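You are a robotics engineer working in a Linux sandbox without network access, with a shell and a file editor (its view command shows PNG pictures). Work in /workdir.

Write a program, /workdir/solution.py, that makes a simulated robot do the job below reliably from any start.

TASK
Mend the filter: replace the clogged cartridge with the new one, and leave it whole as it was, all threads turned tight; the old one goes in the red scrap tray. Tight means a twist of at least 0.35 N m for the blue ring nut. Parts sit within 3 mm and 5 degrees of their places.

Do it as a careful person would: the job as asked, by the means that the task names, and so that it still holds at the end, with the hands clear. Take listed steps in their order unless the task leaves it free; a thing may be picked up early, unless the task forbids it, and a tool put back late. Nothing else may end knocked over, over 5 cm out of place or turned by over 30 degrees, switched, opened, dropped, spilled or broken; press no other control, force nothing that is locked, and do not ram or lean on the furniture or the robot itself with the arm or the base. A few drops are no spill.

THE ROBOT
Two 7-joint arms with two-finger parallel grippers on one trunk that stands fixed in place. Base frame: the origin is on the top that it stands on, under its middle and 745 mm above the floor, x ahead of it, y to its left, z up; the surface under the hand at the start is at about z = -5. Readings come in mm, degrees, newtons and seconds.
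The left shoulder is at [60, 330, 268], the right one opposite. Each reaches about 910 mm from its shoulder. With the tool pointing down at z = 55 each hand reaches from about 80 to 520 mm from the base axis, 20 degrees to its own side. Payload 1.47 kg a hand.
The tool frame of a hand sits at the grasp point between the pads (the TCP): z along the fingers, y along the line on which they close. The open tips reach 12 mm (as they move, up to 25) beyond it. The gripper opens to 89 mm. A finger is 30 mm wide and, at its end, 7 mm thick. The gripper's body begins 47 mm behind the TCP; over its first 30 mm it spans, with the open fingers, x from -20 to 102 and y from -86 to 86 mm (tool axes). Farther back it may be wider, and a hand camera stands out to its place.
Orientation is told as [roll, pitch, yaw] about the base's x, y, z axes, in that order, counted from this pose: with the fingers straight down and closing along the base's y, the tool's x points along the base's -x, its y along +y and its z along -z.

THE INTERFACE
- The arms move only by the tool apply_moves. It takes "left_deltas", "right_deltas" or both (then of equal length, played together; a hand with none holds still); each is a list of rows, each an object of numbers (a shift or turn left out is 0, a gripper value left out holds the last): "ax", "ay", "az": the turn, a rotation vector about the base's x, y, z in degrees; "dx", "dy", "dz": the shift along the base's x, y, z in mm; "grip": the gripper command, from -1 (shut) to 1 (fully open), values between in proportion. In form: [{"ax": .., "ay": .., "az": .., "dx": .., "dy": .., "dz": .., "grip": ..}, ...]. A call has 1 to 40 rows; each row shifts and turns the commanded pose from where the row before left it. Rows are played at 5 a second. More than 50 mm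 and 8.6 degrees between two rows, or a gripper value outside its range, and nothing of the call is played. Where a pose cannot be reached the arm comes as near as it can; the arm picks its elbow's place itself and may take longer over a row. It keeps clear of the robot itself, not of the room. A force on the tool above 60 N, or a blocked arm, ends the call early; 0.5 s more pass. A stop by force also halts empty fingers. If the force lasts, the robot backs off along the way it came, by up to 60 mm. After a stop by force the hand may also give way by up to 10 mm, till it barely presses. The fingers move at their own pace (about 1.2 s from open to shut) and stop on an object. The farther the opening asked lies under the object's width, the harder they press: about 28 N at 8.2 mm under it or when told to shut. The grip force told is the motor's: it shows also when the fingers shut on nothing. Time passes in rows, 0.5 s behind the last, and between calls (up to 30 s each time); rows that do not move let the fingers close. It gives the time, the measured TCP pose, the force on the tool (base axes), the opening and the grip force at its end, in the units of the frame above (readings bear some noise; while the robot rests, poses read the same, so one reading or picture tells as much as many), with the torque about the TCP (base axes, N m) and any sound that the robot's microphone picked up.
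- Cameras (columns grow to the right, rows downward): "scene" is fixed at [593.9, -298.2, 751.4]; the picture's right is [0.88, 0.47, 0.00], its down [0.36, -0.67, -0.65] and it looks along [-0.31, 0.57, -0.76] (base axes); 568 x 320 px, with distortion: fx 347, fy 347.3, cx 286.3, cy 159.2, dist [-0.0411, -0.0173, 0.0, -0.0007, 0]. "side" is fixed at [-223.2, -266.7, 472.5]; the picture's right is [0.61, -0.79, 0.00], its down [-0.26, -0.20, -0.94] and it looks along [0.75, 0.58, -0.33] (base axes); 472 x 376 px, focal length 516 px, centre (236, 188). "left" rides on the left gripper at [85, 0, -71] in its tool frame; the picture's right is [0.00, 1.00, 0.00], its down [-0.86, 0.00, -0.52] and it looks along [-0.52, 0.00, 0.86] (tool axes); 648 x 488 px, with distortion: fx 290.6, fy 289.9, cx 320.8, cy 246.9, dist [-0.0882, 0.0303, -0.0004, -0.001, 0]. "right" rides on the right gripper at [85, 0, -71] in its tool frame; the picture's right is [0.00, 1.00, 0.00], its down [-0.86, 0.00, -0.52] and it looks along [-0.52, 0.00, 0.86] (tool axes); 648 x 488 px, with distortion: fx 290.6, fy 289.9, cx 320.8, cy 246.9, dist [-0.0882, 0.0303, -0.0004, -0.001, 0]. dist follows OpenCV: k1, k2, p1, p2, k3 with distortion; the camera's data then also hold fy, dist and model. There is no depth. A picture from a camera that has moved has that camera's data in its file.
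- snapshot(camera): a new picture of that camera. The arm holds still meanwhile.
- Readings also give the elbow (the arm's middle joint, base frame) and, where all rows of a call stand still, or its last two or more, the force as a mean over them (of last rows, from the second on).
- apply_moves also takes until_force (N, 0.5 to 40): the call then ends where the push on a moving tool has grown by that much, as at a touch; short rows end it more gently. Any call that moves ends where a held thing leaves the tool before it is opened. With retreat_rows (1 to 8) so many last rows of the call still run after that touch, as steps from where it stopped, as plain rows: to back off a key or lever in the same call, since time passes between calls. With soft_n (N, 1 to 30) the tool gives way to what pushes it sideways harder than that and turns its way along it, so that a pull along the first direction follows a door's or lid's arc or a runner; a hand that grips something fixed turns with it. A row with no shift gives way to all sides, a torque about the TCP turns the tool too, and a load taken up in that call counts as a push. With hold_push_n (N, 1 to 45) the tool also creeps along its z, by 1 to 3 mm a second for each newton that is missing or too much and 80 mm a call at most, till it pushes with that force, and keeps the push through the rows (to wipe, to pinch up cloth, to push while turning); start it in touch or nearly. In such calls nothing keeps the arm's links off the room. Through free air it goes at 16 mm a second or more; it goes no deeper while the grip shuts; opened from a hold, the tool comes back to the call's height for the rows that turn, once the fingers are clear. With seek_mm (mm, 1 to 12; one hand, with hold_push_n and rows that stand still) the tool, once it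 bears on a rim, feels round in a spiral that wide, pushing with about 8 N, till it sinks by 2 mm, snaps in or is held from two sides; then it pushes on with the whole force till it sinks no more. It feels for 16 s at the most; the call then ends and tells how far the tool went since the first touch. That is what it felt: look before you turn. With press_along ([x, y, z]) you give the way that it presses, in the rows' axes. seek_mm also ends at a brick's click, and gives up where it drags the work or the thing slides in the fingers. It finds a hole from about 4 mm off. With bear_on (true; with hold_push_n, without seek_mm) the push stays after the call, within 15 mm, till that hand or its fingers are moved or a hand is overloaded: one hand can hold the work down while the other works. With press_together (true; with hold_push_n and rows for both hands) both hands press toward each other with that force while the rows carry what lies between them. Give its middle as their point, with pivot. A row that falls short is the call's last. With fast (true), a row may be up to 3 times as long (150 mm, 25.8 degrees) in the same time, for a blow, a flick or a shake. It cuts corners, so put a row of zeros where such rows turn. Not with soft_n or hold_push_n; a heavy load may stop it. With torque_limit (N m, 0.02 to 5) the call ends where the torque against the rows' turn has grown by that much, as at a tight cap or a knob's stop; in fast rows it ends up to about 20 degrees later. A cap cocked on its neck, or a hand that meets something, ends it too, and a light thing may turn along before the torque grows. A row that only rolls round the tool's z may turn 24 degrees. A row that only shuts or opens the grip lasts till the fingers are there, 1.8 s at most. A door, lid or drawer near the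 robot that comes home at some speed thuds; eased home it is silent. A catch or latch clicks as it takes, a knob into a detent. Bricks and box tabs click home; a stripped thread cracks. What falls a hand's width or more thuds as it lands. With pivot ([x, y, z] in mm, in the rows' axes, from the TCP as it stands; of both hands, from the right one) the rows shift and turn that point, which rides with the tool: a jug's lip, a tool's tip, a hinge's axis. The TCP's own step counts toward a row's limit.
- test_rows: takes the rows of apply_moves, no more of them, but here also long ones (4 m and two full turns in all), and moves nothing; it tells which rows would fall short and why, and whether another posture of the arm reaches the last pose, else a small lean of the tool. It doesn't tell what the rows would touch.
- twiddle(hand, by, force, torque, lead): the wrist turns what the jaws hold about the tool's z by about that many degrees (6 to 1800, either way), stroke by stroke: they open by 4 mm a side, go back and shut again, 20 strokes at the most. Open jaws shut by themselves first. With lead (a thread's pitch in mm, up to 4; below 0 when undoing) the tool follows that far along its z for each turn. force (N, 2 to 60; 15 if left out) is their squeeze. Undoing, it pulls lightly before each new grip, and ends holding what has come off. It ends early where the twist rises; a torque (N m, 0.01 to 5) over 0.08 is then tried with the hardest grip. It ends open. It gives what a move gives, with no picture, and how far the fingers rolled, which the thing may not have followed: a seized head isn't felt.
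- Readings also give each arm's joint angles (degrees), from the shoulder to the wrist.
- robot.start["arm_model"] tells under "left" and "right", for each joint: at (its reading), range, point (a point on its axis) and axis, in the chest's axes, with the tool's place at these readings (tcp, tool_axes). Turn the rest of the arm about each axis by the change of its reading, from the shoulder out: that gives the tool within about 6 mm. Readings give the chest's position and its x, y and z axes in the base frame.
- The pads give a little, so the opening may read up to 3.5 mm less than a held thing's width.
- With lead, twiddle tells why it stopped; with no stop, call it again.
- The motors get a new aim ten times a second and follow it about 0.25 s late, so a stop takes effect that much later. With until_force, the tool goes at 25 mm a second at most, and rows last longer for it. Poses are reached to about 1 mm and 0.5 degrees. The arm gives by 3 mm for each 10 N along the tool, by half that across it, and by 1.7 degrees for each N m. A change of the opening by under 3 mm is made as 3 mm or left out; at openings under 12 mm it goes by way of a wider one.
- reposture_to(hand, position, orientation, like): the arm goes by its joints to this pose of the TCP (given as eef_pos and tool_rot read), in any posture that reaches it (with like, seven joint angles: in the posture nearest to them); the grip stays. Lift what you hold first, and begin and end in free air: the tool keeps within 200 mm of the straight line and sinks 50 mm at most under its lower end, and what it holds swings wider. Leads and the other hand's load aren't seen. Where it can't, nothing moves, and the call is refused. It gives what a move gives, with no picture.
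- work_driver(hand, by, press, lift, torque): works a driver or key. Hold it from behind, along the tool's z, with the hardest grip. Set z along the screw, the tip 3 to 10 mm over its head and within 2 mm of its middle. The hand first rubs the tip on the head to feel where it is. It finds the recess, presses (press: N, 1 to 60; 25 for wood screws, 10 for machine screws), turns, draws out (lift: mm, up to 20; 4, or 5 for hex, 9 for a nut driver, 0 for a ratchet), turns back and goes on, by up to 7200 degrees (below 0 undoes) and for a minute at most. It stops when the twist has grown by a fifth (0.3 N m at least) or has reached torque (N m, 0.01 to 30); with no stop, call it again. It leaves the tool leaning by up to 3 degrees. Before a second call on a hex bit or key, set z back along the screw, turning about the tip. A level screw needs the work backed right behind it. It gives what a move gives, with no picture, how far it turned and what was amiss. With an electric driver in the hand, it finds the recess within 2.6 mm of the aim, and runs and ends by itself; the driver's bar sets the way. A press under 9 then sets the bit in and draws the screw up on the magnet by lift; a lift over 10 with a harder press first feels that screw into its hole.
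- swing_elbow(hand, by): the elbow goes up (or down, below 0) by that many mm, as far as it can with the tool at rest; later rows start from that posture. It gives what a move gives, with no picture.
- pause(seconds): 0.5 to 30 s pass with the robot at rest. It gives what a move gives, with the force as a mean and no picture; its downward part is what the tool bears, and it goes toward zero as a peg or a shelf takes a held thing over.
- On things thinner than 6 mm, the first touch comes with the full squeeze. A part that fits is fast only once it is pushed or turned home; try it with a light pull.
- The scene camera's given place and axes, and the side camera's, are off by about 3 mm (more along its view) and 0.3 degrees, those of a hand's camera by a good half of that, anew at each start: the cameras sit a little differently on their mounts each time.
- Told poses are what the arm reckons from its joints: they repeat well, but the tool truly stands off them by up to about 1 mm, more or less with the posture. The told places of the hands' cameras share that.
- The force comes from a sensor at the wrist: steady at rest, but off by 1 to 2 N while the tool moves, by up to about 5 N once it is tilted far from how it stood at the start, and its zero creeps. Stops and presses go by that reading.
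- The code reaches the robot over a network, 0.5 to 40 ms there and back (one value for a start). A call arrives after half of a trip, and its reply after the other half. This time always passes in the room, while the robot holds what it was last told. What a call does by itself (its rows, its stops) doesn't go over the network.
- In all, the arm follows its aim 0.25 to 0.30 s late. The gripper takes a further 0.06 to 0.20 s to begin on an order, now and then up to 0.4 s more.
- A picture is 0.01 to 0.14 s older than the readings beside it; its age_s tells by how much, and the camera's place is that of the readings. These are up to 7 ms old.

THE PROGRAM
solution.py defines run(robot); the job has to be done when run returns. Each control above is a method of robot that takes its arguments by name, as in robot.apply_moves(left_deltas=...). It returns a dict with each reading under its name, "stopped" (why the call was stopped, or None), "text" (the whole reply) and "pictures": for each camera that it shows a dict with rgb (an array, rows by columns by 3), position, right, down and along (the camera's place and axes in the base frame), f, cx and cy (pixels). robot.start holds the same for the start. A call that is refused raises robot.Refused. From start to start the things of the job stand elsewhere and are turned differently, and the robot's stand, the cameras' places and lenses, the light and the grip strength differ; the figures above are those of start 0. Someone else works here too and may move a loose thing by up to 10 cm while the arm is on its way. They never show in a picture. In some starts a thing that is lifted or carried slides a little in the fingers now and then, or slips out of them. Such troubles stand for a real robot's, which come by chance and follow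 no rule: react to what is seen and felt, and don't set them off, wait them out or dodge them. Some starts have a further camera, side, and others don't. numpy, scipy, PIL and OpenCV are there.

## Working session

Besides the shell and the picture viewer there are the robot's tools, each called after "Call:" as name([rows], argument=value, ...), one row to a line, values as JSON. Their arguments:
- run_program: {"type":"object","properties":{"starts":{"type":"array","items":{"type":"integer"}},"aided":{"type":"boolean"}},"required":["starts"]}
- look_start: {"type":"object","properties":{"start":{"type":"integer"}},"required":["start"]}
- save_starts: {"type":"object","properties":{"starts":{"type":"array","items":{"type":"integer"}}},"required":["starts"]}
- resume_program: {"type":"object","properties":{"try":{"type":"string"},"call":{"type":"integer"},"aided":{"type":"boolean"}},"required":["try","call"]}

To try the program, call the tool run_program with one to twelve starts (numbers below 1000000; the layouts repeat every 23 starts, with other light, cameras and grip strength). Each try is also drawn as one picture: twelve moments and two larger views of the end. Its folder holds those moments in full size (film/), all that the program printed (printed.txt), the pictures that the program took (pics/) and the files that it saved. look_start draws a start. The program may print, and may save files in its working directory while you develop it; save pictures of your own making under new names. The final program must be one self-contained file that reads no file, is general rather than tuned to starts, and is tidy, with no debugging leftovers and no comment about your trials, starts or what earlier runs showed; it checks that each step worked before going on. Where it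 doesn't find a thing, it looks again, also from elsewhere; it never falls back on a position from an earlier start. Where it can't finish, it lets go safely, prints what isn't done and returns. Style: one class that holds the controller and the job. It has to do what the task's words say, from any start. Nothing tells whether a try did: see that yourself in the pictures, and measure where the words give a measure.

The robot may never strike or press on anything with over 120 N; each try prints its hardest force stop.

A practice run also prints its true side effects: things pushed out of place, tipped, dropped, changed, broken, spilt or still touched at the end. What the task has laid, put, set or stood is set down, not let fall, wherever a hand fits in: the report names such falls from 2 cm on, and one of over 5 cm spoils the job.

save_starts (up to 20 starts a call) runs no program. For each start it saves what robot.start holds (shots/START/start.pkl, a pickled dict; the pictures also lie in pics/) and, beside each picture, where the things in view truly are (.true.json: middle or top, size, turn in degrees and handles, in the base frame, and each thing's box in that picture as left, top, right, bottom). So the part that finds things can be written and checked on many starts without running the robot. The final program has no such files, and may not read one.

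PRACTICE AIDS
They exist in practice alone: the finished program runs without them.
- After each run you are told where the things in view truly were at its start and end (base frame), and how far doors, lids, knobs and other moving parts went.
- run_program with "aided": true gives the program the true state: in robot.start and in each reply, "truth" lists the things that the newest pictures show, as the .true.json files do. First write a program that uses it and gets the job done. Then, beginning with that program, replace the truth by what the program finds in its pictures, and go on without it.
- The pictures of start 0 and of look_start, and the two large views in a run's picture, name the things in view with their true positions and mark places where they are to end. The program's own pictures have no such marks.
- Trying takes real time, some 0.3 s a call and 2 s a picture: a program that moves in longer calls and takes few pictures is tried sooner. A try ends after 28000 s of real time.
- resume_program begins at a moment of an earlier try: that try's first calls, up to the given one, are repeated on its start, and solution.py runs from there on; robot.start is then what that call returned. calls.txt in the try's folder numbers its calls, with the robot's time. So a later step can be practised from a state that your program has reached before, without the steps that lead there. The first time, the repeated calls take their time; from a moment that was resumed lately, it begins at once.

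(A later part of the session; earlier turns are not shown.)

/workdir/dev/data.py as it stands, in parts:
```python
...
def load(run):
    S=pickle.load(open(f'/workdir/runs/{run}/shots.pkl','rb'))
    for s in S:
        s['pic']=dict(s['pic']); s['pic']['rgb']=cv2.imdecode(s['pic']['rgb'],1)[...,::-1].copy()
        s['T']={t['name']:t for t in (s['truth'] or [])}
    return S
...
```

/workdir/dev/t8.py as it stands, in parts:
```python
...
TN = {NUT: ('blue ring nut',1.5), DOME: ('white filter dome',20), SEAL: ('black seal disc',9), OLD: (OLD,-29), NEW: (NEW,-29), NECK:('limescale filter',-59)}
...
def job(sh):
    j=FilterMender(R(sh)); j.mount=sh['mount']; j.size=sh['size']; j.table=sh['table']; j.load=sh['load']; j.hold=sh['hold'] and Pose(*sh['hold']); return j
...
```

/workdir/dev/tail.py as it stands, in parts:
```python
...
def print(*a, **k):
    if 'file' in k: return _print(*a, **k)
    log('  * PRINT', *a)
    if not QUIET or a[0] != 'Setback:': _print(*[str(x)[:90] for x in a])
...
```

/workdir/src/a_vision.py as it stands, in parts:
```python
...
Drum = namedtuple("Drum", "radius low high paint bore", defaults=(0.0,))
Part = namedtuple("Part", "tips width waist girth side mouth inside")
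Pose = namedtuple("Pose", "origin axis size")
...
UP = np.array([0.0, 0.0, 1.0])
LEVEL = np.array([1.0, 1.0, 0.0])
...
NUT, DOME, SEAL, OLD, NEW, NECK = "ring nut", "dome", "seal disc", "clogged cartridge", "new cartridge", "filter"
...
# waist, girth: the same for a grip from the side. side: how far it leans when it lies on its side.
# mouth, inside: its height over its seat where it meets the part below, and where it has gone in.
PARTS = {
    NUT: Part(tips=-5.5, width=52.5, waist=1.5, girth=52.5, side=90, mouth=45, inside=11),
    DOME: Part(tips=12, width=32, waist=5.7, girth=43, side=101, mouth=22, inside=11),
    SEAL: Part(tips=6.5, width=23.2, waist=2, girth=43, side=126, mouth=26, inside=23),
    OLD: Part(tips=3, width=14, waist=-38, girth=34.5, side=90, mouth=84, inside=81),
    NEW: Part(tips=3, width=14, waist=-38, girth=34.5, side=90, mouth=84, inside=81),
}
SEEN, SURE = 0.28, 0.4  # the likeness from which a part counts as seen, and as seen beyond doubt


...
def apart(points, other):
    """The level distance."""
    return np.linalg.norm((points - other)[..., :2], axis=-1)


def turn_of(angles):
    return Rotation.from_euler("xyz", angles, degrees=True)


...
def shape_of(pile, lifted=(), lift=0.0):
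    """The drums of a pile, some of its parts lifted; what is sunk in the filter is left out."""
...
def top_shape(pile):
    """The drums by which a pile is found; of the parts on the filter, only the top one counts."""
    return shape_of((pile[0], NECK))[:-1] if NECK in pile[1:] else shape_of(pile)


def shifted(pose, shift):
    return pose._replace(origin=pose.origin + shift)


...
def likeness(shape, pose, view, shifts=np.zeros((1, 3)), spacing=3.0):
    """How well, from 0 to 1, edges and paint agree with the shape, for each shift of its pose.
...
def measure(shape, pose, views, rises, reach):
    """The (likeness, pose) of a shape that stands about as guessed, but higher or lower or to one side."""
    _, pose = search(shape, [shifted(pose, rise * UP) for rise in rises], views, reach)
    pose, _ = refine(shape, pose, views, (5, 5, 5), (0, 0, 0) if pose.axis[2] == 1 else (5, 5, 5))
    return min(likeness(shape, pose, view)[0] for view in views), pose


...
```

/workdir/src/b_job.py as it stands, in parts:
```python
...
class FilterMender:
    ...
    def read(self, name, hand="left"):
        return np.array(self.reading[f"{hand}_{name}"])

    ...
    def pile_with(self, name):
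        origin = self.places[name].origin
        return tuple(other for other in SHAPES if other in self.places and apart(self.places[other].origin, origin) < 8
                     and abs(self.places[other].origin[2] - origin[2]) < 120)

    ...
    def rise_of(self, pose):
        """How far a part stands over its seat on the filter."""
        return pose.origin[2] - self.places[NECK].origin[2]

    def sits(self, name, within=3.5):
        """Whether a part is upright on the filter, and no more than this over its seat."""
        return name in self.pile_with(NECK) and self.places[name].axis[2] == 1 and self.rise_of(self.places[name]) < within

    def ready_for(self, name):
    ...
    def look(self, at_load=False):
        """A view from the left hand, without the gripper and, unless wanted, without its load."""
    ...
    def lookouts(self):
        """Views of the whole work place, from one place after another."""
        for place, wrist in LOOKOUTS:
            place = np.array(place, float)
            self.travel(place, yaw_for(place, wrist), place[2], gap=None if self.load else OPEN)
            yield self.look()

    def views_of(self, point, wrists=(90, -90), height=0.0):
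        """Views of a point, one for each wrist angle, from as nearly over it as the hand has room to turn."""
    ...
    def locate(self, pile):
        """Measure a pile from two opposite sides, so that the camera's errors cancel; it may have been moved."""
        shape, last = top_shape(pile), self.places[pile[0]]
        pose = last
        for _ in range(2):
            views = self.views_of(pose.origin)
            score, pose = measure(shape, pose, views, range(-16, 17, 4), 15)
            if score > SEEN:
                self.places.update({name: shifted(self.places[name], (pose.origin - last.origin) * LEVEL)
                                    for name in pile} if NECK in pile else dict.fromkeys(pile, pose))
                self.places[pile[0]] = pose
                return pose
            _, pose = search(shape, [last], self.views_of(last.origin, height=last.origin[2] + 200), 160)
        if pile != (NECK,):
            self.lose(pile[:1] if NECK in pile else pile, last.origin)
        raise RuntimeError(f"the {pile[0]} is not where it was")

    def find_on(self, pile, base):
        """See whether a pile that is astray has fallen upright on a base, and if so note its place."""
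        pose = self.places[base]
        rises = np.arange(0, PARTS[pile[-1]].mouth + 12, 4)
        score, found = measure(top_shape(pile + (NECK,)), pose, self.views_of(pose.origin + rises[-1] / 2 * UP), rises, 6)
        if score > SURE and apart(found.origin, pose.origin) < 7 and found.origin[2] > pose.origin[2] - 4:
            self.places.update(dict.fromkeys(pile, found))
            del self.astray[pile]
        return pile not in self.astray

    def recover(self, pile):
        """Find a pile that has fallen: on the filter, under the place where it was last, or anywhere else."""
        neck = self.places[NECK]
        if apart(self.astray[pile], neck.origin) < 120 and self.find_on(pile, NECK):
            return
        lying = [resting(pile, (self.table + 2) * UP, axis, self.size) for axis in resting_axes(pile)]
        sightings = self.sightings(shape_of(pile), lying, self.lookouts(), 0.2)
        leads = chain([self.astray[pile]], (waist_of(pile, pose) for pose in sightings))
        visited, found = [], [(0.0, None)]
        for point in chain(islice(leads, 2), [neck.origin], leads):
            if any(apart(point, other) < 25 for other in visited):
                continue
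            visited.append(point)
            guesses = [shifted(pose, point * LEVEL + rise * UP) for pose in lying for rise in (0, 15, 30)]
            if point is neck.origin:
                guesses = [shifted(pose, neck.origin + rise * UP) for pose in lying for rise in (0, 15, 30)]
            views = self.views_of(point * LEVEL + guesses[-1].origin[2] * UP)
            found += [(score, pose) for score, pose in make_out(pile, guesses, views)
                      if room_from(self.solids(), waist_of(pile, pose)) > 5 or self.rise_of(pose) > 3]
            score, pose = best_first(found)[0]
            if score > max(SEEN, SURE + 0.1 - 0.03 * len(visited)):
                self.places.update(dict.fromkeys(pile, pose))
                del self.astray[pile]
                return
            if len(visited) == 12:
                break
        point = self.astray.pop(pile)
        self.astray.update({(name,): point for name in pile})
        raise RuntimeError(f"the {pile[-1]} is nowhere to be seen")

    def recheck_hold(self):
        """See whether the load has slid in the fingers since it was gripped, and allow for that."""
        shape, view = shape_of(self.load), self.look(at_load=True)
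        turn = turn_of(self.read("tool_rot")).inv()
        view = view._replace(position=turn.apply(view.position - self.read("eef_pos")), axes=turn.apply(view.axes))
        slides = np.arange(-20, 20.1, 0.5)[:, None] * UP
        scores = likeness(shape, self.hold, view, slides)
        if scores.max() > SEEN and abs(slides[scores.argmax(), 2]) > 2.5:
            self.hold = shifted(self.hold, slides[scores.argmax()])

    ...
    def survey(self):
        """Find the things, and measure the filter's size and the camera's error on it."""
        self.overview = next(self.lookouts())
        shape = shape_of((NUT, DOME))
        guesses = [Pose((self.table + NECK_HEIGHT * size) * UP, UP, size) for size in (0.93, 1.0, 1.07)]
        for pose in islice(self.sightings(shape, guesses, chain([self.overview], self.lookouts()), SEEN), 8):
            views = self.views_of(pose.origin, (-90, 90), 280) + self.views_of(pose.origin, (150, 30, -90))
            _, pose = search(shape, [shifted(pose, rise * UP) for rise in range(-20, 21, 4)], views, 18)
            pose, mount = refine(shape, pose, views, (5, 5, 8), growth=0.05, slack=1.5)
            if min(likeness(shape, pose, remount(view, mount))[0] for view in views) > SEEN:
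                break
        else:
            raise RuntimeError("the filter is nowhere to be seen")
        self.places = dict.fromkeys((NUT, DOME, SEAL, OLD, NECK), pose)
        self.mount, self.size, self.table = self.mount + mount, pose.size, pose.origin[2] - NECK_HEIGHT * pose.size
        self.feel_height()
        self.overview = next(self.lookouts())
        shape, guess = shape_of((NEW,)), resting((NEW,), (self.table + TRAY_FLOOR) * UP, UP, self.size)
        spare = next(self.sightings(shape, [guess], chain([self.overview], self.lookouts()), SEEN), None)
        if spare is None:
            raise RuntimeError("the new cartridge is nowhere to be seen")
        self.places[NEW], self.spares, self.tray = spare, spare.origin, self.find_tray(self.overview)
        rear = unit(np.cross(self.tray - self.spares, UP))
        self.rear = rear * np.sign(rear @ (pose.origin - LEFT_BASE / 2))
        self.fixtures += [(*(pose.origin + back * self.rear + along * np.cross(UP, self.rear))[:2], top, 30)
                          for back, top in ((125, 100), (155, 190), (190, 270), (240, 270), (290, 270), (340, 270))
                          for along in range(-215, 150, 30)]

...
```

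```bash
cd /workdir && sed -n '420,$p' src/b_job.py
```

```text
            if min(likeness(shape, pose, remount(view, mount))[0] for view in views) > SEEN:
                break
        else:
            raise RuntimeError("the filter is nowhere to be seen")
        self.places = dict.fromkeys((NUT, DOME, SEAL, OLD, NECK), pose)
        self.mount, self.size, self.table = self.mount + mount, pose.size, pose.origin[2] - NECK_HEIGHT * pose.size
        self.feel_height()
        self.overview = next(self.lookouts())
        shape, guess = shape_of((NEW,)), resting((NEW,), (self.table + TRAY_FLOOR) * UP, UP, self.size)
        spare = next(self.sightings(shape, [guess], chain([self.overview], self.lookouts()), SEEN), None)
        if spare is None:
            raise RuntimeError("the new cartridge is nowhere to be seen")
        self.places[NEW], self.spares, self.tray = spare, spare.origin, self.find_tray(self.overview)
        rear = unit(np.cross(self.tray - self.spares, UP))
        self.rear = rear * np.sign(rear @ (pose.origin - LEFT_BASE / 2))
        self.fixtures += [(*(pose.origin + back * self.rear + along * np.cross(UP, self.rear))[:2], top, 30)
                          for back, top in ((125, 100), (155, 190), (190, 270), (240, 270), (290, 270), (340, 270))
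                          for along in range(-215, 150, 30)]

    def free_spot(self, view, near):
        """The bare place on the table that lies nearest to a point and has room for the hand, or None."""
        neck = self.places[NECK].origin
        plane, room = room_map(view, neck * LEVEL + self.table * UP)
        free = (room > 55) & ((plane - neck) @ self.rear < 0) & (apart(plane, self.tray) > 150) & (plane[..., 0] > 130)
        free &= (apart(plane, LEFT_BASE) > 220) & (apart(plane, LEFT_BASE) < 520) & (apart(plane, 0) > 190)
        free &= apart(plane, self.read("eef_pos", "right")) > 250
        for name, pose in self.on_table().items():
            free &= apart(plane, pose.origin) > (145 if name in (NECK, *CARTRIDGES) else 85)
        return plane[free][apart(plane[free], near).argmin()] if free.any() else None

    # ---- Taking and putting

    def grips_on(self, pile, pose):
        """Ways to grip a pile, as (awkwardness, pose of the hand, width).

        The fingers close across the pile's axis. The hand tilts toward the top of a pile that has fallen
        over, so that it can stand it up by tilting the other way.
        """
        wrists = (HANDOVER_WRIST,) if self.helper == "in" else WRISTS
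        if abs(pose.axis[2]) < 0.99:
            wrists = wrapped(bearing_of(pose.axis) - yaw_for(pose.origin, 0) + np.array([0, 180]))
        for wrist in wrists:
            yaw = yaw_for(pose.origin, wrist)
            lean = lean_of(turn_of([0, 0, -yaw]).apply(pose.axis))
            fallen = abs(lean) > 45
            ideal = lean - 42 * np.sign(lean) * (fallen and pile[-1] in CARTRIDGES)
            for tilt in (np.clip(ideal, -35, 55), 0, 18, -18, 35, -35):
                if fallen:
                    pad, width = waist_of(pile, pose), PARTS[pile[-1]].girth * self.size
                else:
                    pad = pose.origin + (PARTS[pile[0]].tips * self.size + pad_depth(lean - tilt)) * pose.axis
                    width = PARTS[pile[0]].width * self.size
                pad[2] = max(pad[2], self.table + 2 + pad_depth(tilt))
                hand = np.array([*(pad + turn_of([0, tilt, yaw]).apply(UP) * (tip_length(width) - PAD)), 0, tilt, yaw])
                room = self.clearance(hand, but=pile)
                room = min(room, 30) - 20 * sum(np.abs(hand - miss).max() < 12 for miss in self.misses)
                yield (-min(room, 3), round(abs(tilt - ideal)), -(room // 8)), hand, width

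    def grasp(self, pile):
        """Grip a pile, or only its top part if the filter or the right hand holds the rest."""
        pose = self.locate(pile)
        if NECK in pile or self.helper == "in":
            pile = pile[:1]
        for _, hand, width in sorted(self.grips_on(pile, pose), key=lambda way: way[0])[:30]:
            if self.within_reach(hand):
                break
        else:
            raise RuntimeError(f"the {pile[0]} is out of reach")
        self.misses.append(hand)
        self.travel(hand[:3], hand[5], hand[2] + 45, gap=width + 18)
        self.square = pose.axis[2] == 1 and hand[4] == 0
        self.move(hand[:3] + 45 * UP if self.square and self.clearance(hand, pile) > 15 else None, hand[3:], step=15)
        for rise in (4, 0):
            self.ease(hand[:3] + (self.aim[:3] - self.read("eef_pos")) * LEVEL + rise * UP)
        if abs(self.grip(0) - width) > (3 if self.square else 0.3 * width):
            self.grip(width + 18)
            raise RuntimeError(f"the fingers missed the {pile[0]}")
        self.misses.pop()
        origin, axis = turn_of(self.read("tool_rot")).inv().apply([pose.origin - self.read("eef_pos"), pose.axis]) * [1, 0, 1]
        self.hold = Pose(origin, unit(axis), self.size)
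        self.lade(pile)

    def take(self, pile):
        """Pick a pile up. From the filter take the top part, and see which others come with it."""
        self.grasp(pile)
        if NECK not in pile or not self.square:
            self.lift(20, step=6, settle=False)
        elif pile[0] == NUT:
            self.unscrew()
        else:
            seat = self.held_pose()._replace(axis=UP)
            self.lift(16, step=4, until_force=12)
            self.lift(40, step=8)
            view = self.look(at_load=True)
            lift = (self.held_pose().origin - seat.origin)[2] / self.size
            self.lade(max((pile[:count] for count in range(1, len(pile))), key=lambda lifted: search(
                shape_of(pile, lifted, lift), [self.places[NECK]], [view], 3)[0]))

    def release(self):
        self.unload()
        self.grip(self.read("finger_gap") + 20)
        self.lift(45, step=15, settle=False)

    def set_down(self, point):
        """Put the load on the surface at a point, by touch, and as nearly upright as the hand can tilt."""
        self.recheck_hold()
        lean, slender = lean_of(self.hold.axis), self.load[-1] in CARTRIDGES
        tilt = np.clip(-lean, -47 if slender else -35, 60)
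        upright = abs(lean + tilt) < 5
        if slender and not upright:
            tilt = np.clip(90 * np.sign(lean) - lean, -35, 60)
        ways = []
        for wrist in WRISTS:
            yaw = yaw_for(point, wrist)
            origin, axis = turn_of([0, tilt, yaw]).apply([self.hold.origin, self.hold.axis])
            position = resting(self.load, point, axis, self.size).origin - origin
            room = min(self.clearance([*position, 0, each, yaw]) for each in ([tilt] if upright else [tilt, -35, 55]))
            ways.append((min(room, 24) // 8, np.array([*position, 0, tilt, yaw])))
        hand = next((hand for _, hand in best_first(ways) if self.within_reach(hand)), None)
        if hand is None:
            raise RuntimeError(f"the place for the {self.load[0]} is out of reach")
        self.travel(hand[:3], hand[5])
        self.move(hand[:3] + 25 * UP if self.square else None, hand[3:], step=15, settle=False)
        if not self.square:
            self.ease(hand[:3] + 25 * UP)
        if self.lift(-40, step=2.5, until_force=4):
            raise RuntimeError(f"nothing bears the {self.load[0]}")
        if self.read("eef_pos")[2] > hand[2] + 18:
            raise RuntimeError(f"something is in the way of the {self.load[0]}")
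        self.release()

    def park(self):
        """Put the load on a bare place of the table: near the filter, or in the open if the hand has to tilt."""
        near = self.places[NECK].origin - (0 if self.square else 200) * self.rear
        spot = self.free_spot(self.overview, near)
        lookouts = self.lookouts()
        for _ in LOOKOUTS:
            if spot is None:
                self.overview = next(lookouts)
                spot = self.free_spot(self.overview, near)
            if spot is not None:
                self.travel(spot, yaw_for(spot, WRISTS[0]))
                planned, spot = spot, self.free_spot(self.look(), spot)
                if spot is not None and apart(spot, planned) < 10:
                    return self.set_down(spot)
        raise RuntimeError("there is no room on the table")

    def check_scrap(self):
        place = self.locate((OLD,)).origin
        self.tray = self.find_tray(self.look())
        self.scrapped = bool(apart(place, self.tray) < 50)

    def scrap(self):
        """Stand the old cartridge in the middle of the scrap tray."""
        for _ in range(3):
            planned = self.tray
            self.tray = self.find_tray(*self.views_of(planned, WRISTS[:1], self.safe_height() + 30))
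            if apart(self.tray, planned) < 15:
                break
        self.set_down(self.tray * LEVEL + (self.table + TRAY_FLOOR) * UP)
        self.check_scrap()

    # ---- The right hand

    def move_helper(self, position, angles):
        shift = np.array(position) - self.read("eef_pos", "right")
        turn = (turn_of(angles) * turn_of(self.read("tool_rot", "right")).inv()).as_rotvec(degrees=True)
        if not self.play([row(shift / 8, turn / 8)] * 8 + [{}], "right"):
            self.check_load()
            raise RuntimeError(f"the right arm was {self.reading['stopped']}")

    def rest_helper(self):
        self.reposture("right", [260, -420, 420], [0, 0, 30], [-25, -30, 0, 130, 0, 80, 125])

    def send_helper(self, station):
        """Bring the right hand to rest or to a station, by way of the one near the handover."""
        poses = {name: (place, [0, 90, bearing - 180]) for name, (place, bearing) in STATIONS.items()}
        if self.helper == station:
            return
        if self.helper == "rest":
            self.reposture("right", *poses["near"], [36, -47, 11, 165, 138, 41, -137])
        self.helper = "near"
        self.move_helper(*poses["near"])
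        if station == "rest":
            self.rest_helper()
        else:
            self.move_helper(*poses[station])
        self.helper = station

    def helper_holds(self):
        return abs(self.read("finger_gap", "right") - PARTS[OLD].girth * self.size) < 5

    def dismiss_helper(self):
        """Open the right hand and send it to rest; what it should still hold has slipped out."""
        dropped = tuple(name for name in SHAPES if name in self.places and name not in self.on_table())
        if dropped:
            self.lose(dropped, self.read("eef_pos", "right"))
        self.grip(OPEN, "right")
        self.send_helper("rest")

    def hand_over(self):
        """Give the old cartridge to the right hand, and pull off what sticks on it."""
        yaw = yaw_for(HANDOVER, HANDOVER_WRIST)
        self.travel(HANDOVER, yaw, HANDOVER[2])
        self.recheck_hold()
        self.steer(HANDOVER, yaw)
        self.send_helper("in")
        self.grip(0, "right")
        if not self.helper_holds():
            raise RuntimeError("the right hand missed the old cartridge")
        pile = self.load
        if abs(self.read("finger_gap") - PARTS[pile[0]].width * self.size) > 3:
            return self.release()
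        self.unload()
        self.lade(pile[:1])
        self.lift(75, step=5)

    def take_from_helper(self):
        """Take the top part of what the right hand holds."""
        self.travel(self.aim[:3], self.aim[5], HANDOVER[2] + 80)
        self.travel(HANDOVER, yaw_for(HANDOVER, 90), HANDOVER[2] + 80)
        self.send_helper("in")
        for pile in list(self.astray):
            self.find_on(pile, OLD)
        self.grasp(self.pile_with(OLD))
        if self.load != (OLD,):
            self.lift(75, step=5)

    # ---- Work on the filter

    def regrip_nut(self, wrist, rise):
        """Let go of the nut, wind the wrist to about this angle, and grip the nut as if it stood at this rise."""
        width = PARTS[NUT].width * self.size
        height = self.places[NECK].origin[2] + rise + PARTS[NUT].tips * self.size + tip_length(width)
        centre = self.read("eef_pos") * LEVEL + height * UP
        self.grip(width + 14)
        self.roll(30 * round((wrist - self.wrist()) / 30), settle=False)
        self.move(self.aim[:3] + (centre - self.read("eef_pos")) * [0.7, 0.7, 1], step=5, settle=False)
        if abs(self.grip(0) - width) > 3:
            self.grip(OPEN)
            raise RuntimeError("the fingers missed the ring nut")

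    def unscrew(self):
        """Turn the gripped nut until it lifts off its thread. Pressing on it keeps the filter from turning."""
        rise = self.rise_of(self.held_pose())
        self.unload()
        self.tight = False
        self.bear_down(20)
        self.roll(45, turn=3, torque_limit=1.5)
        self.bear_down(0)
        for _ in range(10):
            self.regrip_nut(-135, rise + 0.7)
            self.roll(270)
            rise += 1.5 * (rise < 5.5)
            if rise > 5.5:
                height = self.read("eef_pos")[2]
                if self.lift(8, step=1.5, until_force=5) and self.force()[2] > -4 and self.read("eef_pos")[2] > height + 5:
                    self.lade((NUT,))
                    self.lift(45, step=10, settle=False)
                    return
                self.lift(height - self.aim[2])
        raise RuntimeError("the ring nut does not come off")

    def pull_tight(self):
        """Turn the nut on in small steps, pressing on it. Tell whether it bore a twist well over the one asked."""
        twists = []
        self.bear_down(22)
        while len(twists) < 16 and self.wrist() > -160 and not self.tight:
            slack = len(twists) >= 3 and max(twists[-3:]) < 0.15
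            if slack and len(twists) >= 6 and max(twists[-6:]) < 0.15:
                break
            self.bear_down(22, -5 if slack else -1.5)
            readings = [self.reading] + [self.robot.pause(seconds=0.5) for _ in range(2)]
            twists.append(np.median([reading["left_torque"][2] for reading in readings]))
            firm = sum(twist > 0.2 for twist in twists)
            self.tight = bool(sum(twists[-2:]) / 2 > 2 * TIGHT or firm >= 9 and np.mean(twists[-4:]) > 1.3 * TIGHT)
        self.bear_down(0)
        return self.tight

    def tighten(self):
        """Run the gripped nut down its thread, and pull it tight."""
        rise = self.rise_of(self.held_pose())
        self.unload()
        limit, strokes = 0.22, 0
        while strokes < 11 and limit < 0.7:
            self.regrip_nut(135, max(rise - 1.2 * strokes, 0))
            self.bear_down(6)
            if self.move(self.aim[:3] - 1.2 * UP, self.aim[3:] - 210 * UP, turn=8 if limit < 0.3 else 4, torque_limit=limit):
                strokes += 1
            elif self.pull_tight():
                break
            else:
                limit += 0.05
        self.grip(OPEN)
        self.lift(50, step=15, settle=False)
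        if not self.tight:
            raise RuntimeError("the ring nut does not get tight")

    def press_home(self):
        """Push the gripped part down, with up to 50 N, until it bears on its seat; then let go of it."""
        rise, step = self.rise_of(self.held_pose()), 4
        while self.force()[2] < 47:
            self.move(self.aim[:3] - step * UP + 0.5 * self.force() * LEVEL, step=4)
            before, rise, push = rise, self.rise_of(self.held_pose()), self.force()[2]
            if rise < -12:
                raise RuntimeError(f"nothing bears the {self.load[0]}")
            if before - rise < 0.25 * step and rise < 1.5 and push > 10:
                break
            step = min(max(rise + 2, 4), (52 - push) / STIFFNESS, 15 if before - rise > 0.6 * step else 5)
        self.bear_down(0)
        self.release()

    def fit(self):
        """Put the load on the filter: feel for the opening, then press or screw it home."""
        name, below = self.load[0], self.pile_with(NECK)
        expected = self.places[below[0]]
        score, seen = search(top_shape(below), [expected], self.views_of(expected.origin, WRISTS[:1]), 6)
        if score < SEEN or apart(seen.origin, expected.origin) > 2:
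            self.locate(below)
        self.recheck_hold()
        seat, yaw, lever = self.places[NECK].origin, self.aim[5], SHAPES[name][0].low * self.size
        mouth, inside = PARTS[name].mouth * self.size, PARTS[name].inside * self.size
        self.travel(seat, yaw)
        error = self.steer(seat + (mouth + 14) * UP, yaw, lever)
        for probe in PROBES:
            point = seat + turn_of([0, 0, yaw]).apply([*probe, 0])
            for rise in (9, 6):
                error = self.steer(point - error + (mouth + rise) * UP, yaw, lever)
            self.lift(-mouth - 8, step=2, until_force=3.5)
            if self.rise_of(self.held_pose()) < inside:
                return self.tighten() if name == NUT else self.press_home()
        self.release()
        raise RuntimeError(f"the {name} does not go on the filter")

    # ---- The job

    def prepare(self):
        """Put the right arm aside and bring the left one into its working posture."""
        self.move_helper(self.read("eef_pos", "right") * LEVEL + 420 * UP, self.read("tool_rot", "right"))
        self.rest_helper()
        self.lift(420 - self.aim[2], settle=False)
        place, wrist = LOOKOUTS[0]
        yaw = yaw_for(np.array(place), wrist)
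        self.reposture("left", place, [0, 0, yaw], [180 + wrist - yaw, -15, 0, 70, 0, 85, wrist])
        self.aim = np.array([*place, 0, 0, yaw])

    def deliver(self):
        """Bring the load where it belongs now."""
        if self.square and self.load == (OLD,):
            self.scrap()
        elif self.square and OLD in self.load:
            self.hand_over()
        elif self.square and self.scrapped and len(self.load) == 1 and not self.astray and self.ready_for(*self.load):
            self.fit()
        else:
            self.park()

    def assemble(self):
        """See how the last part sits on the filter, and go on from there."""
        mounted = self.pile_with(NECK)
        self.locate(mounted)
        name = next((name for name in ASSEMBLY if not self.sits(name)), NUT)
        if self.sits(name) and self.tight:
            self.check_scrap()
            self.done = self.scrapped
        elif self.sits(name):
            self.grasp(mounted)
            self.tighten()
        elif not self.ready_for(name):
            self.take(mounted)
        elif name != NUT and self.sits(name, PARTS[name].inside * self.size):
            self.grasp(mounted)
            self.press_home()
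        else:
            self.take(self.pile_with(name))

    def advance(self):
        """Do the next step of the job, as things stand."""
        fallen = [name for name, pose in self.places.items() if pose.axis[2] < 1]
        if self.tray is None:
            self.prepare()
            self.survey()
        elif self.helper_holds() and OLD in self.places and not self.load:
            self.take_from_helper()
        elif self.helper_holds() and OLD in self.places:
            self.send_helper("aside")
            self.park()
        elif self.helper != "rest":
            self.dismiss_helper()
        elif self.load:
            self.deliver()
        elif self.astray:
            self.recover(next(iter(self.astray)))
        elif fallen or not self.scrapped:
            self.take(self.pile_with(fallen[0] if fallen else OLD))
        else:
            self.assemble()

    def give_up(self):
        """Set down what the hands hold, draw back, and tell what is not done."""
        with suppress(RuntimeError, self.robot.Refused):
            if self.load and self.helper != "in":
                self.park()
        for hand in ("left", "right"):
            with suppress(self.robot.Refused):
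                if self.read("grasp_force", hand) > 10 and self.read("finger_gap", hand) > 3:
                    self.play([row(-12 * UP)] * 40, hand, until_force=4)
                    self.grip(OPEN, hand)
                self.play([row(max(0, 300 - self.read("eef_pos", hand)[2]) / 15 * UP)] * 15, hand)
        undone = [f"the {name} is not seated" for name in ASSEMBLY if NECK not in self.places or not self.sits(name)]
        undone += ["the ring nut is not tight"] * (not self.tight)
        undone += ["the clogged cartridge is not in the scrap tray"] * (not self.scrapped)
        print("Not done:", "; ".join(undone) or "the last check")

    def mend(self):
        setbacks = 0
        for _ in range(MAX_STEPS):
            try:
                if not self.load and self.read("grasp_force") > 10:
                    self.grip(self.read("finger_gap") + 20)
                self.advance()
                if self.done:
                    self.lift(120)
                    print("The filter is mended.")
                    return
            except (RuntimeError, self.robot.Refused) as trouble:
                print("Setback:", trouble)
                setbacks += 1
                if setbacks > MAX_SETBACKS:
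                    break
        self.give_up()


def run(robot):
    FilterMender(robot).mend()
```

```bash
cd /workdir && cat build.sh dev/tail.py dev/t8.py dev/data.py dev/lg.sh dev/L.sh; ls runs runs/015 dev
```

```text
cd /workdir
if [ "$1" = dev ]; then cat src/a_vision.py src/b_job.py dev/tail.py $2 > solution.py; else cat src/a_vision.py src/b_job.py > solution.py; fi
python3 -m pyflakes solution.py 2>/dev/null || python3 -m py_compile solution.py


# ================= dev only =================
import pickle, sys, traceback
np.set_printoptions(precision=2, suppress=True, linewidth=250)
LOG = open('log.txt', 'w')
def log(*a): print(*[round(float(x), 2) if isinstance(x, (float, np.floating)) else x for x in a], file=LOG, flush=True)
TN = {NUT: 'blue ring nut', DOME: 'white filter dome', SEAL: 'black seal disc', OLD: 'clogged cartridge', NEW: 'new cartridge', NECK: 'limescale filter', 'tray': 'red scrap tray', 'spares': 'spares tray'}
def callers():
    return '/'.join(f.name for f in traceback.extract_stack() if hasattr(FilterMender, f.name) and f.name not in ('mend', 'advance', 'play', 'move', 'look', 'note', '__call__', '__init__'))
class Tap:
    def __init__(s, robot): s.r = robot; s.start = robot.start; s.Refused = robot.Refused; s.n = 0; s.shots = []; s.T = {}; s.job = None
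    def __getattr__(s, name):
        def call(**kw):
            s.n += 1
            r = getattr(s.r, name)(**kw)
            if name == 'snapshot':
                c = kw['camera']; q = dict(r['pictures'][c]); q['rgb'] = cv2.imencode('.jpg', q['rgb'][..., ::-1], [cv2.IMWRITE_JPEG_QUALITY, 97, cv2.IMWRITE_JPEG_SAMPLING_FACTOR, cv2.IMWRITE_JPEG_SAMPLING_FACTOR_444])[1]
                j = s.job
                s.shots.append(dict(tag=callers(), n=s.n, cam=c, pic=q, truth=r.get('truth'), read={k: v for k, v in j.reading.items() if k.startswith(('left', 'right', 'time'))},
                                    mount=j.mount, size=j.size, table=j.table, load=j.load, hold=j.hold and tuple(j.hold), places={k: tuple(v) for k, v in j.places.items()}, astray=dict(j.astray)))
                for t in r.get('truth') or []:
                    if t['name'] in TN.values():
                        d = [int(x) for x in (*t['centre'][:2], *t['foot_top_z'], t['yaw'], t['tilt'])]
                        if s.T.get(t['name']) != d: log('      true', t['name'], d)
                        s.T[t['name']] = d
            elif name == 'test_rows':
                if 'short' in r['text']: log(f'#{s.n}', callers(), r['text'][:150])
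            else:
                h = 'right' if 'right_deltas' in kw or kw.get('hand') == 'right' else 'left'
                extra = [l[:110] for l in r['text'].split('\n') if l and not l.startswith(('left_', 'right_', 'chest', 'time')) and 'joints allow' not in l]
                log(f'#{s.n}', callers(), h[0], 't%.0f' % r['time'], r[h + '_eef_pos'], r[h + '_tool_rot'], 'F', [round(x, 1) for x in r.get(h + '_mean force', r[h + '_wrist_force'])], 'T', r[h + '_torque'][2], 'gap', r[h + '_finger_gap'], 'j357 %.0f %.0f %.0f' % tuple(r[h + '_joint angles'][2::2]), *extra)
            return r
        return call
_measure, _make_out, _refine = measure, make_out, refine
def measure(shape, pose, views, rises, reach):
    r = _measure(shape, pose, views, rises, reach)
    if len(rises) > 1: log('   measure', r[0], r[1].origin, r[1].axis if r[1].axis[2] < 1 else '', 'moved', r[1].origin - pose.origin)
    return r
def make_out(pile, guesses, views):
    r = _make_out(pile, guesses, views)
    log('   make_out', pile, *[(round(float(a), 2), waist_of(pile, p).round(), p.axis) for a, p in best_first(r)[:5:2]]); return r
def refine(shape, pose, views, *a, **k):
    p, m = _refine(shape, pose, views, *a, **k)
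    if len(views) > 2: log('   refine', p.origin, p.size, m, np.array([likeness(shape, p, remount(v, m))[0] for v in views]))
    return p, m
_print = print
def print(*a, **k):
    if 'file' in k: return _print(*a, **k)
    log('  * PRINT', *a)
    if not QUIET or a[0] != 'Setback:': _print(*[str(x)[:90] for x in a])
QUIET = False
class Dev(FilterMender):
    def advance(s):
        log('== load', s.load, 'mounted', NECK in s.places and [(n[:4], round(float(s.rise_of(s.places[n])), 1)) for n in s.pile_with(NECK)[:-1]], 'astray', list(s.astray)); return super().advance()
    def recheck_hold(s):
        h = s.hold; super().recheck_hold(); log('  * hold', s.hold.origin - h.origin, s.hold.axis)
    def feel_height(s):
        t = s.table; super().feel_height(); log('  * feel', t, s.table)
    def release(s):
        p = s.held_pose(); log('  * release', s.load, p.origin, p.axis, 'sag', p.origin[2] - resting(s.load, s.table * UP, p.axis, s.size).origin[2]); super().release()
    def press_home(s):
        log('  * press', s.load, s.rise_of(s.held_pose())); super().press_home()
    def tighten(s):
        log('  * tighten', s.rise_of(s.held_pose())); super().tighten()
    def recover(s, pile):
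        super().recover(pile); p = s.places[pile[0]]; log('  * recovered', pile, waist_of(pile, p), p.axis, 'true', s.robot.T.get(TN[pile[-1]]))
def run(robot):
    tap = Tap(robot); tap.job = Dev(tap)
    try: tap.job.mend()
    except Exception as e: log(traceback.format_exc()); print('EXC', repr(e))
    finally: pickle.dump(tap.shots, open('shots.pkl', 'wb'))
# new measure()/hold check on old two-view data
import sys,time,os
sys.path.insert(0,'dev')
from data import *
exec(open('src/a_vision.py').read()+open('src/b_job.py').read())
np.set_printoptions(precision=1,suppress=True)
TN = {NUT: ('blue ring nut',1.5), DOME: ('white filter dome',20), SEAL: ('black seal disc',9), OLD: (OLD,-29), NEW: (NEW,-29), NECK:('limescale filter',-59)}
class R:
    def __init__(s,sh): s.start=sh['read']; s.sh=sh
    def snapshot(s,camera): return {'pictures':{'left':s.sh['pic']}}
def job(sh):
    j=FilterMender(R(sh)); j.mount=sh['mount']; j.size=sh['size']; j.table=sh['table']; j.load=sh['load']; j.hold=sh['hold'] and Pose(*sh['hold']); return j
if __name__=='__main__':
  import collections
  res=collections.defaultdict(list)
  for r in ['015_start%d'%k for k in (24,26,27,28,29,30,31,32,33)]:
    S=load(r); L=[s for s in S if 'locate/views' in s['tag']]; z0=None
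    for a,b in zip(L[::2],L[1::2]):
        c=(np.array(a['read']['left_eef_pos'])+b['read']['left_eef_pos'])/2
        pile,p=min(a['piles'].items(),key=lambda kv:np.linalg.norm((kv[1][0]-c)*[1,1,.05])); p=Pose(*p)._replace(axis=UP)
        n,h=TN[pile[0]]
        if n not in b['T'] or b['T'][n]['tilt']>5: continue
        t=np.array(b['T'][n]['centre'])-h*p.size*UP
        if apart(t,p.origin)>10: continue
        sc,q=measure(top_shape(pile),p,[job(a).look(),job(b).look()],range(-16,17,4),15)
        if z0 is None: z0=p.origin[2]-t[2]
        res[pile[0],len(pile)>1].append([sc,*(q.origin-t-z0*UP)])
    out=[]
    for s in S:
        if 'recheck' in s['tag']:
            j=job(s); h=j.hold; v=j.look(True); turn=turn_of(j.read('tool_rot')).inv(); v=v._replace(position=turn.apply(v.position-j.read('eef_pos')),axes=turn.apply(v.axes))
            sl=np.arange(-20,20.1,.5)[:,None]*UP; sc=likeness(shape_of(j.load),h,v,sl); out.append('%s %.1f/%.2f'%(j.load[0][0],sl[sc.argmax(),2],sc.max()))
    print(r[-2:],*out,sep=' | ')
  for k,v in res.items():
    v=np.array(v); print(k,len(v),'score min %.2f med %.2f'%(v[:,0].min(),np.median(v[:,0])),'mean',v[:,1:].mean(0),'sd',v[:,1:].std(0),'max',np.abs(v[:,1:]).max(0))
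import pickle, cv2, numpy as np, glob
def load(run):
    S=pickle.load(open(f'/workdir/runs/{run}/shots.pkl','rb'))
    for s in S:
        s['pic']=dict(s['pic']); s['pic']['rgb']=cv2.imdecode(s['pic']['rgb'],1)[...,::-1].copy()
        s['T']={t['name']:t for t in (s['truth'] or [])}
    return S
def get(S,tag,i=0): return [s for s in S if s['tag']==tag][i]
def mont(ims,cols,out,sc=1,labels=None):
    o=[]
    for i,im in enumerate(ims):
        im=cv2.resize(np.ascontiguousarray(im[...,::-1]),None,fx=sc,fy=sc,interpolation=cv2.INTER_CUBIC if sc>1 else cv2.INTER_AREA)
        if labels:
            cv2.putText(im,labels[i],(3,14),0,0.45,(0,0,0),3); cv2.putText(im,labels[i],(3,14),0,0.45,(0,255,255),1)
        o.append(im)
    H=max(i.shape[0] for i in o); W=max(i.shape[1] for i in o)
    o=[cv2.copyMakeBorder(i,0,H-i.shape[0],0,W-i.shape[1],0) for i in o]
    while len(o)%cols: o.append(o[0]*0)
    cv2.imwrite(out,np.vstack([np.hstack(o[i:i+cols]) for i in range(0,len(o),cols)]))
# lg.sh run regex [n]  : compact log lines
grep -h -E "$2" /workdir/runs/$1/log.txt | sed -E 's/stopped in row [0-9]+ \((left|right) hand\): the/STOP/; s/ on the tool changed by as much.*//; s/, /,/g; s/  +/ /g' | cut -c1-${4:-150} | head -${3:-40}
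L () 
{ 
    awk -v a=$2 -v b=$3 '/^#/{n=substr($1,2)+0} n>=a&&n<=b' runs/$1/log.txt | sed -E 's/stopped in row [0-9]+ \((left|right) hand\): the/STOP/; s/ on the tool changed by as much.*//; s/, /,/g; s/  +/ /g' | cut -c1-${4:-165}
}
L "$@"
dev:
L.sh
base.py
data.py
e1.py
e2.py
e3.py
e4.py
e5.py
e6.py
e7.py
e8.py
e9.py
lg.sh
ll.sh
mont.py
solution_015.py
t1.py
t2.py
t3.py
t4.py
t5.py
t6.py
t7.py
t8.py
tail.py
v1_dev.py
x1.py

runs:
003_start0
004_start0
005_start0
006_start0
006_start14
006_start21
007_start0
007_start14
007_start21
008_start0
009_start0
010_start0
010_start11
010_start12
010_start13
010_start15
010_start19
010_start21
010_start5
011_start0
012_start11
013_start13
013_start15
013_start21
013_start23
014_start23
015_start24
015_start25
015_start26
015_start27
015_start28
015_start29
015_start30
015_start31
015_start32
015_start33
016_start25
```

```bash
cd /workdir && python3 - <<'E'
import re
p='src/a_vision.py'; s=open(p).read()
s=s.replace('''    """The drums by which a pile is found; of the parts on the filter, only the top one counts."""
    return shape_of((pile[0], NECK))[:-1] if NECK in pile[1:] else shape_of(pile)
''','''    """The drums by which a pile is found. On the filter, only the top part counts, and the dome inside the nut."""
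    top = pile[:2] if pile[:2] == (NUT, DOME) else pile[:1]
    return shape_of((*top, NECK))[:-1] if NECK in pile[1:] else shape_of(pile)
''')
open(p,'w').write(s)
p='src/b_job.py'; s=open(p).read()
s=s.replace('''        score, found = measure(top_shape(pile + (NECK,)), pose, self.views_of(pose.origin + rises[-1] / 2 * UP), rises, 6)
''','''        shape = top_shape((*pile, *self.pile_with(base), NECK))
        score, found = measure(shape, pose, self.views_of(pose.origin + rises[-1] / 2 * UP), rises, 6)
''')
open(p,'w').write(s)
E
cat > dev/t9.py <<'E'
# confusion of top shapes on the filter
exec(open('dev/t8.py').read().split("if __name__")[0])
import collections
res=collections.defaultdict(list)
piles=[(NUT,DOME,NECK),(DOME,NECK),(SEAL,NECK),(OLD,NECK),(NEW,NECK),(NECK,)]
for r in ['015_start%d'%k for k in map(int,sys.argv[1:])]:
    S=load(r); L=[s for s in S if 'locate/views' in s['tag']]
    for a,b in zip(L[::2],L[1::2]):
        c=(np.array(a['read']['left_eef_pos'])+b['read']['left_eef_pos'])/2
        pile,p=min(a['piles'].items(),key=lambda kv:np.linalg.norm((kv[1][0]-c)*[1,1,.05])); p=Pose(*p)._replace(axis=UP)
        n,h=TN[pile[0]]
        if n not in b['T'] or b['T'][n]['tilt']>5 or NECK not in pile: continue
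        t=np.array(b['T'][n]['centre'])-h*p.size*UP
        if apart(t,p.origin)>10: continue
        V=[job(a).look(),job(b).look()]
        res[pile[0]].append([measure(top_shape(q),p,V,range(-16,17,4),15)[0] for q in piles])
np.set_printoptions(precision=2)
for q in piles:
    v=np.array(res[q[0]])
    if len(v): print('%-18s'%q[0],len(v),'min',v.min(0),'max',v.max(0))
E
(python3 dev/t9.py 24 26 27 28 29 > /tmp/a.txt &  python3 dev/t9.py 30 31 32 33 > /tmp/b.txt; wait); cat /tmp/a.txt /tmp/b.txt
```

```text
ring nut           9 min [0.46 0.22 0.   0.29 0.   0.1 ] max [0.67 0.27 0.04 0.42 0.   0.19]
dome               9 min [0.13 0.54 0.   0.19 0.   0.08] max [0.24 0.7  0.08 0.29 0.   0.17]
seal disc          9 min [0.   0.   0.33 0.16 0.   0.11] max [0.11 0.14 0.44 0.27 0.09 0.18]
new cartridge      4 min [0.   0.02 0.02 0.63 0.53 0.59] max [0.11 0.08 0.07 0.73 0.58 0.73]
filter             4 min [0.   0.01 0.   0.17 0.   0.47] max [0.07 0.06 0.03 0.24 0.   0.67]
ring nut           7 min [0.47 0.21 0.   0.29 0.   0.11] max [0.63 0.27 0.04 0.39 0.   0.21]
dome               6 min [0.16 0.59 0.   0.21 0.   0.1 ] max [0.27 0.72 0.06 0.24 0.   0.18]
seal disc          6 min [0.03 0.   0.33 0.16 0.   0.13] max [0.07 0.09 0.45 0.28 0.09 0.22]
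new cartridge      2 min [0.08 0.05 0.06 0.7  0.59 0.58] max [0.13 0.07 0.08 0.71 0.62 0.67]
filter             2 min [0.03 0.03 0.02 0.18 0.   0.52] max [0.06 0.04 0.04 0.19 0.   0.65]
```

```bash
cd /workdir && cat > dev/t10.py <<'E'
exec(open('dev/t8.py').read().split("if __name__")[0])
for r in ['015_start%d'%k for k in range(24,34)]:
    S=load(r); out=[]
    for s in S:
        if 'recheck' in s['tag']:
            j=job(s); h=j.hold; v=j.look(True); turn=turn_of(j.read('tool_rot')).inv(); v=v._replace(position=turn.apply(v.position-j.read('eef_pos')),axes=turn.apply(v.axes))
            sl=np.arange(-20,20.1,.5)[:,None]*UP; sc=likeness(shape_of(j.load),h,v,sl); z=sc[np.abs(sl[:,2])<=2].max()
            out.append('%s %.1f/%.2f'%(j.load[0][0],sl[sc.argmax(),2],sc.max())+('(%.2f)'%z if z<sc.max() else ''))
    print(r[-2:],*out,sep=' | ')
E
python3 dev/t10.py
```

```text
24 | r -0.5/0.52 | d 0.0/0.46 | s 1.5/0.42 | s 0.0/0.56 | c 0.5/0.51
25 | r -0.5/0.51 | d 2.0/0.40 | s 0.5/0.51 | s 1.5/0.47 | c 9.0/0.60(0.55) | n 0.0/0.69 | s 1.0/0.48
26 | r 0.0/0.51 | d 0.0/0.37 | s 0.0/0.43 | s 0.5/0.46 | c 8.5/0.45(0.39) | n 0.5/0.57 | s 1.5/0.41 | d 1.5/0.29 | r 0.5/0.54
27 | r -0.5/0.57 | d 0.0/0.54 | s 0.0/0.55 | s 0.0/0.46 | c -0.5/0.53 | n 0.5/0.62 | s 0.0/0.54 | d 1.5/0.45 | r 0.5/0.57
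28 | r -1.0/0.48 | d 0.0/0.35 | s 2.0/0.51 | s -0.5/0.39 | c 2.0/0.45 | n 1.5/0.51 | s 4.5/0.40(0.14) | d 1.5/0.32 | r 5.5/0.46(0.06)
29 | r -1.0/0.47 | d 0.0/0.31 | s -2.0/0.49 | s -1.0/0.49 | c 8.0/0.56(0.52) | n 2.0/0.45 | s 1.0/0.43 | d 0.0/0.34 | r 0.0/0.42
30 | r -1.5/0.47 | d 0.0/0.32 | s 1.0/0.43 | s 0.5/0.53 | c 0.5/0.54 | n 1.0/0.62 | s 1.0/0.43 | d 1.0/0.36 | r 1.0/0.57
31 | r -0.5/0.45 | d 1.0/0.46 | s 0.0/0.53 | s 4.0/0.47(0.20)
32 | r -1.5/0.48 | d 0.0/0.59 | s -1.5/0.52 | s -0.5/0.46 | c 3.0/0.55(0.54) | n -0.5/0.58 | s 0.5/0.46 | d 0.5/0.37 | r 0.0/0.46
33 | r -0.5/0.60 | d 0.5/0.46 | s -10.5/0.56(0.19) | s 4.5/0.57(0.21)
```

```bash
cd /workdir && python3 - <<'E'
p='src/a_vision.py'; s=open(p).read()
s=s.replace('"tips width waist girth side mouth inside")','"tips width waist girth side mouth inside seated")')
s=s.replace('''# mouth, inside: its height over its seat where it meets the part below, and where it has gone in.''',
'''# mouth, inside, seated: its height over its seat where it meets the part below, has gone in, and looks seated.''')
s=s.replace("mouth=45, inside=11)","mouth=45, inside=11, seated=4)").replace("mouth=22, inside=11)","mouth=22, inside=11, seated=4)").replace("mouth=26, inside=23)","mouth=26, inside=23, seated=4)").replace("mouth=84, inside=81)","mouth=84, inside=81, seated=8)")
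s=s.replace('''SEEN, SURE = 0.28, 0.4  # the likeness from which a part counts as seen, and as seen beyond doubt
''','''SEEN = {NUT: 0.33, DOME: 0.33, SEAL: 0.22, OLD: 0.18, NEW: 0.28, NECK: 0.3}  # the likeness from which a part counts as seen
''')
open(p,'w').write(s)
p='src/b_job.py'; s=open(p).read()
s=s.replace('''    def sits(self, name, within=3.5):
        """Whether a part is upright on the filter, and no more than this over its seat."""
        return name in self.pile_with(NECK) and self.places[name].axis[2] == 1 and self.rise_of(self.places[name]) < within
''','''    def sits(self, name, within=None):
        """Whether a part is upright on the filter, and seated or no more than this over its seat."""
        return (name in self.pile_with(NECK) and self.places[name].axis[2] == 1
                and self.rise_of(self.places[name]) < (within or PARTS[name].seated))
''')
s=s.replace('''            if score > SEEN:
                self.places.update({name: shifted(self.places[name], (pose.origin - last.origin) * LEVEL)
                                    for name in pile} if NECK in pile else dict.fromkeys(pile, pose))
                self.places[pile[0]] = pose
                return pose
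''','''            if score > SEEN[pile[0]]:
                for name in pile:
                    covered = name == NECK or NECK in pile and name != pile[0]
                    self.places[name] = shifted(self.places[name], (pose.origin - last.origin) * LEVEL) if covered else pose
                return pose
''')
s=s.replace("if score > SURE and apart(found.origin","if score > SEEN[pile[0]] and apart(found.origin")
s=s.replace("if score > max(SEEN, SURE + 0.1 - 0.03 * len(visited)):","if score > SEEN[pile[-1]] * max(1, 1.6 - 0.1 * len(visited)):")
s=s.replace("if scores.max() > SEEN and abs(slides[scores.argmax(), 2]) > 2.5:","if scores.max() > max(0.2, 1.4 * scores[np.abs(slides[:, 2]) <= 2].max()):")
s=s.replace("chain([self.overview], self.lookouts()), SEEN), 8):","chain([self.overview], self.lookouts()), SEEN[NUT]), 8):")
s=s.replace("for view in views) > SEEN:","for view in views) > SEEN[NUT]:")
s=s.replace("self.lookouts()), SEEN), None)","self.lookouts()), SEEN[NEW]), None)")
s=s.replace("if score < SEEN or apart(seen","if score < SEEN[below[0]] or apart(seen")
open(p,'w').write(s)
E
grep -n "SEEN\|SURE" src/b_job.py | cut -c1-140; ./build.sh dev
```

```text
339:            if score > SEEN[pile[0]]:
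355:        if score > SEEN[pile[0]] and apart(found.origin, pose.origin) < 7 and found.origin[2] > pose.origin[2] - 4:
380:            if score > SEEN[pile[-1]] * max(1, 1.6 - 0.1 * len(visited)):
418:        for pose in islice(self.sightings(shape, guesses, chain([self.overview], self.lookouts()), SEEN[NUT]), 8):
422:            if min(likeness(shape, pose, remount(view, mount))[0] for view in views) > SEEN[NUT]:
431:        spare = next(self.sightings(shape, [guess], chain([self.overview], self.lookouts()), SEEN[NEW]), None)
739:        if score < SEEN[below[0]] or apart(seen.origin, expected.origin) > 2:
```

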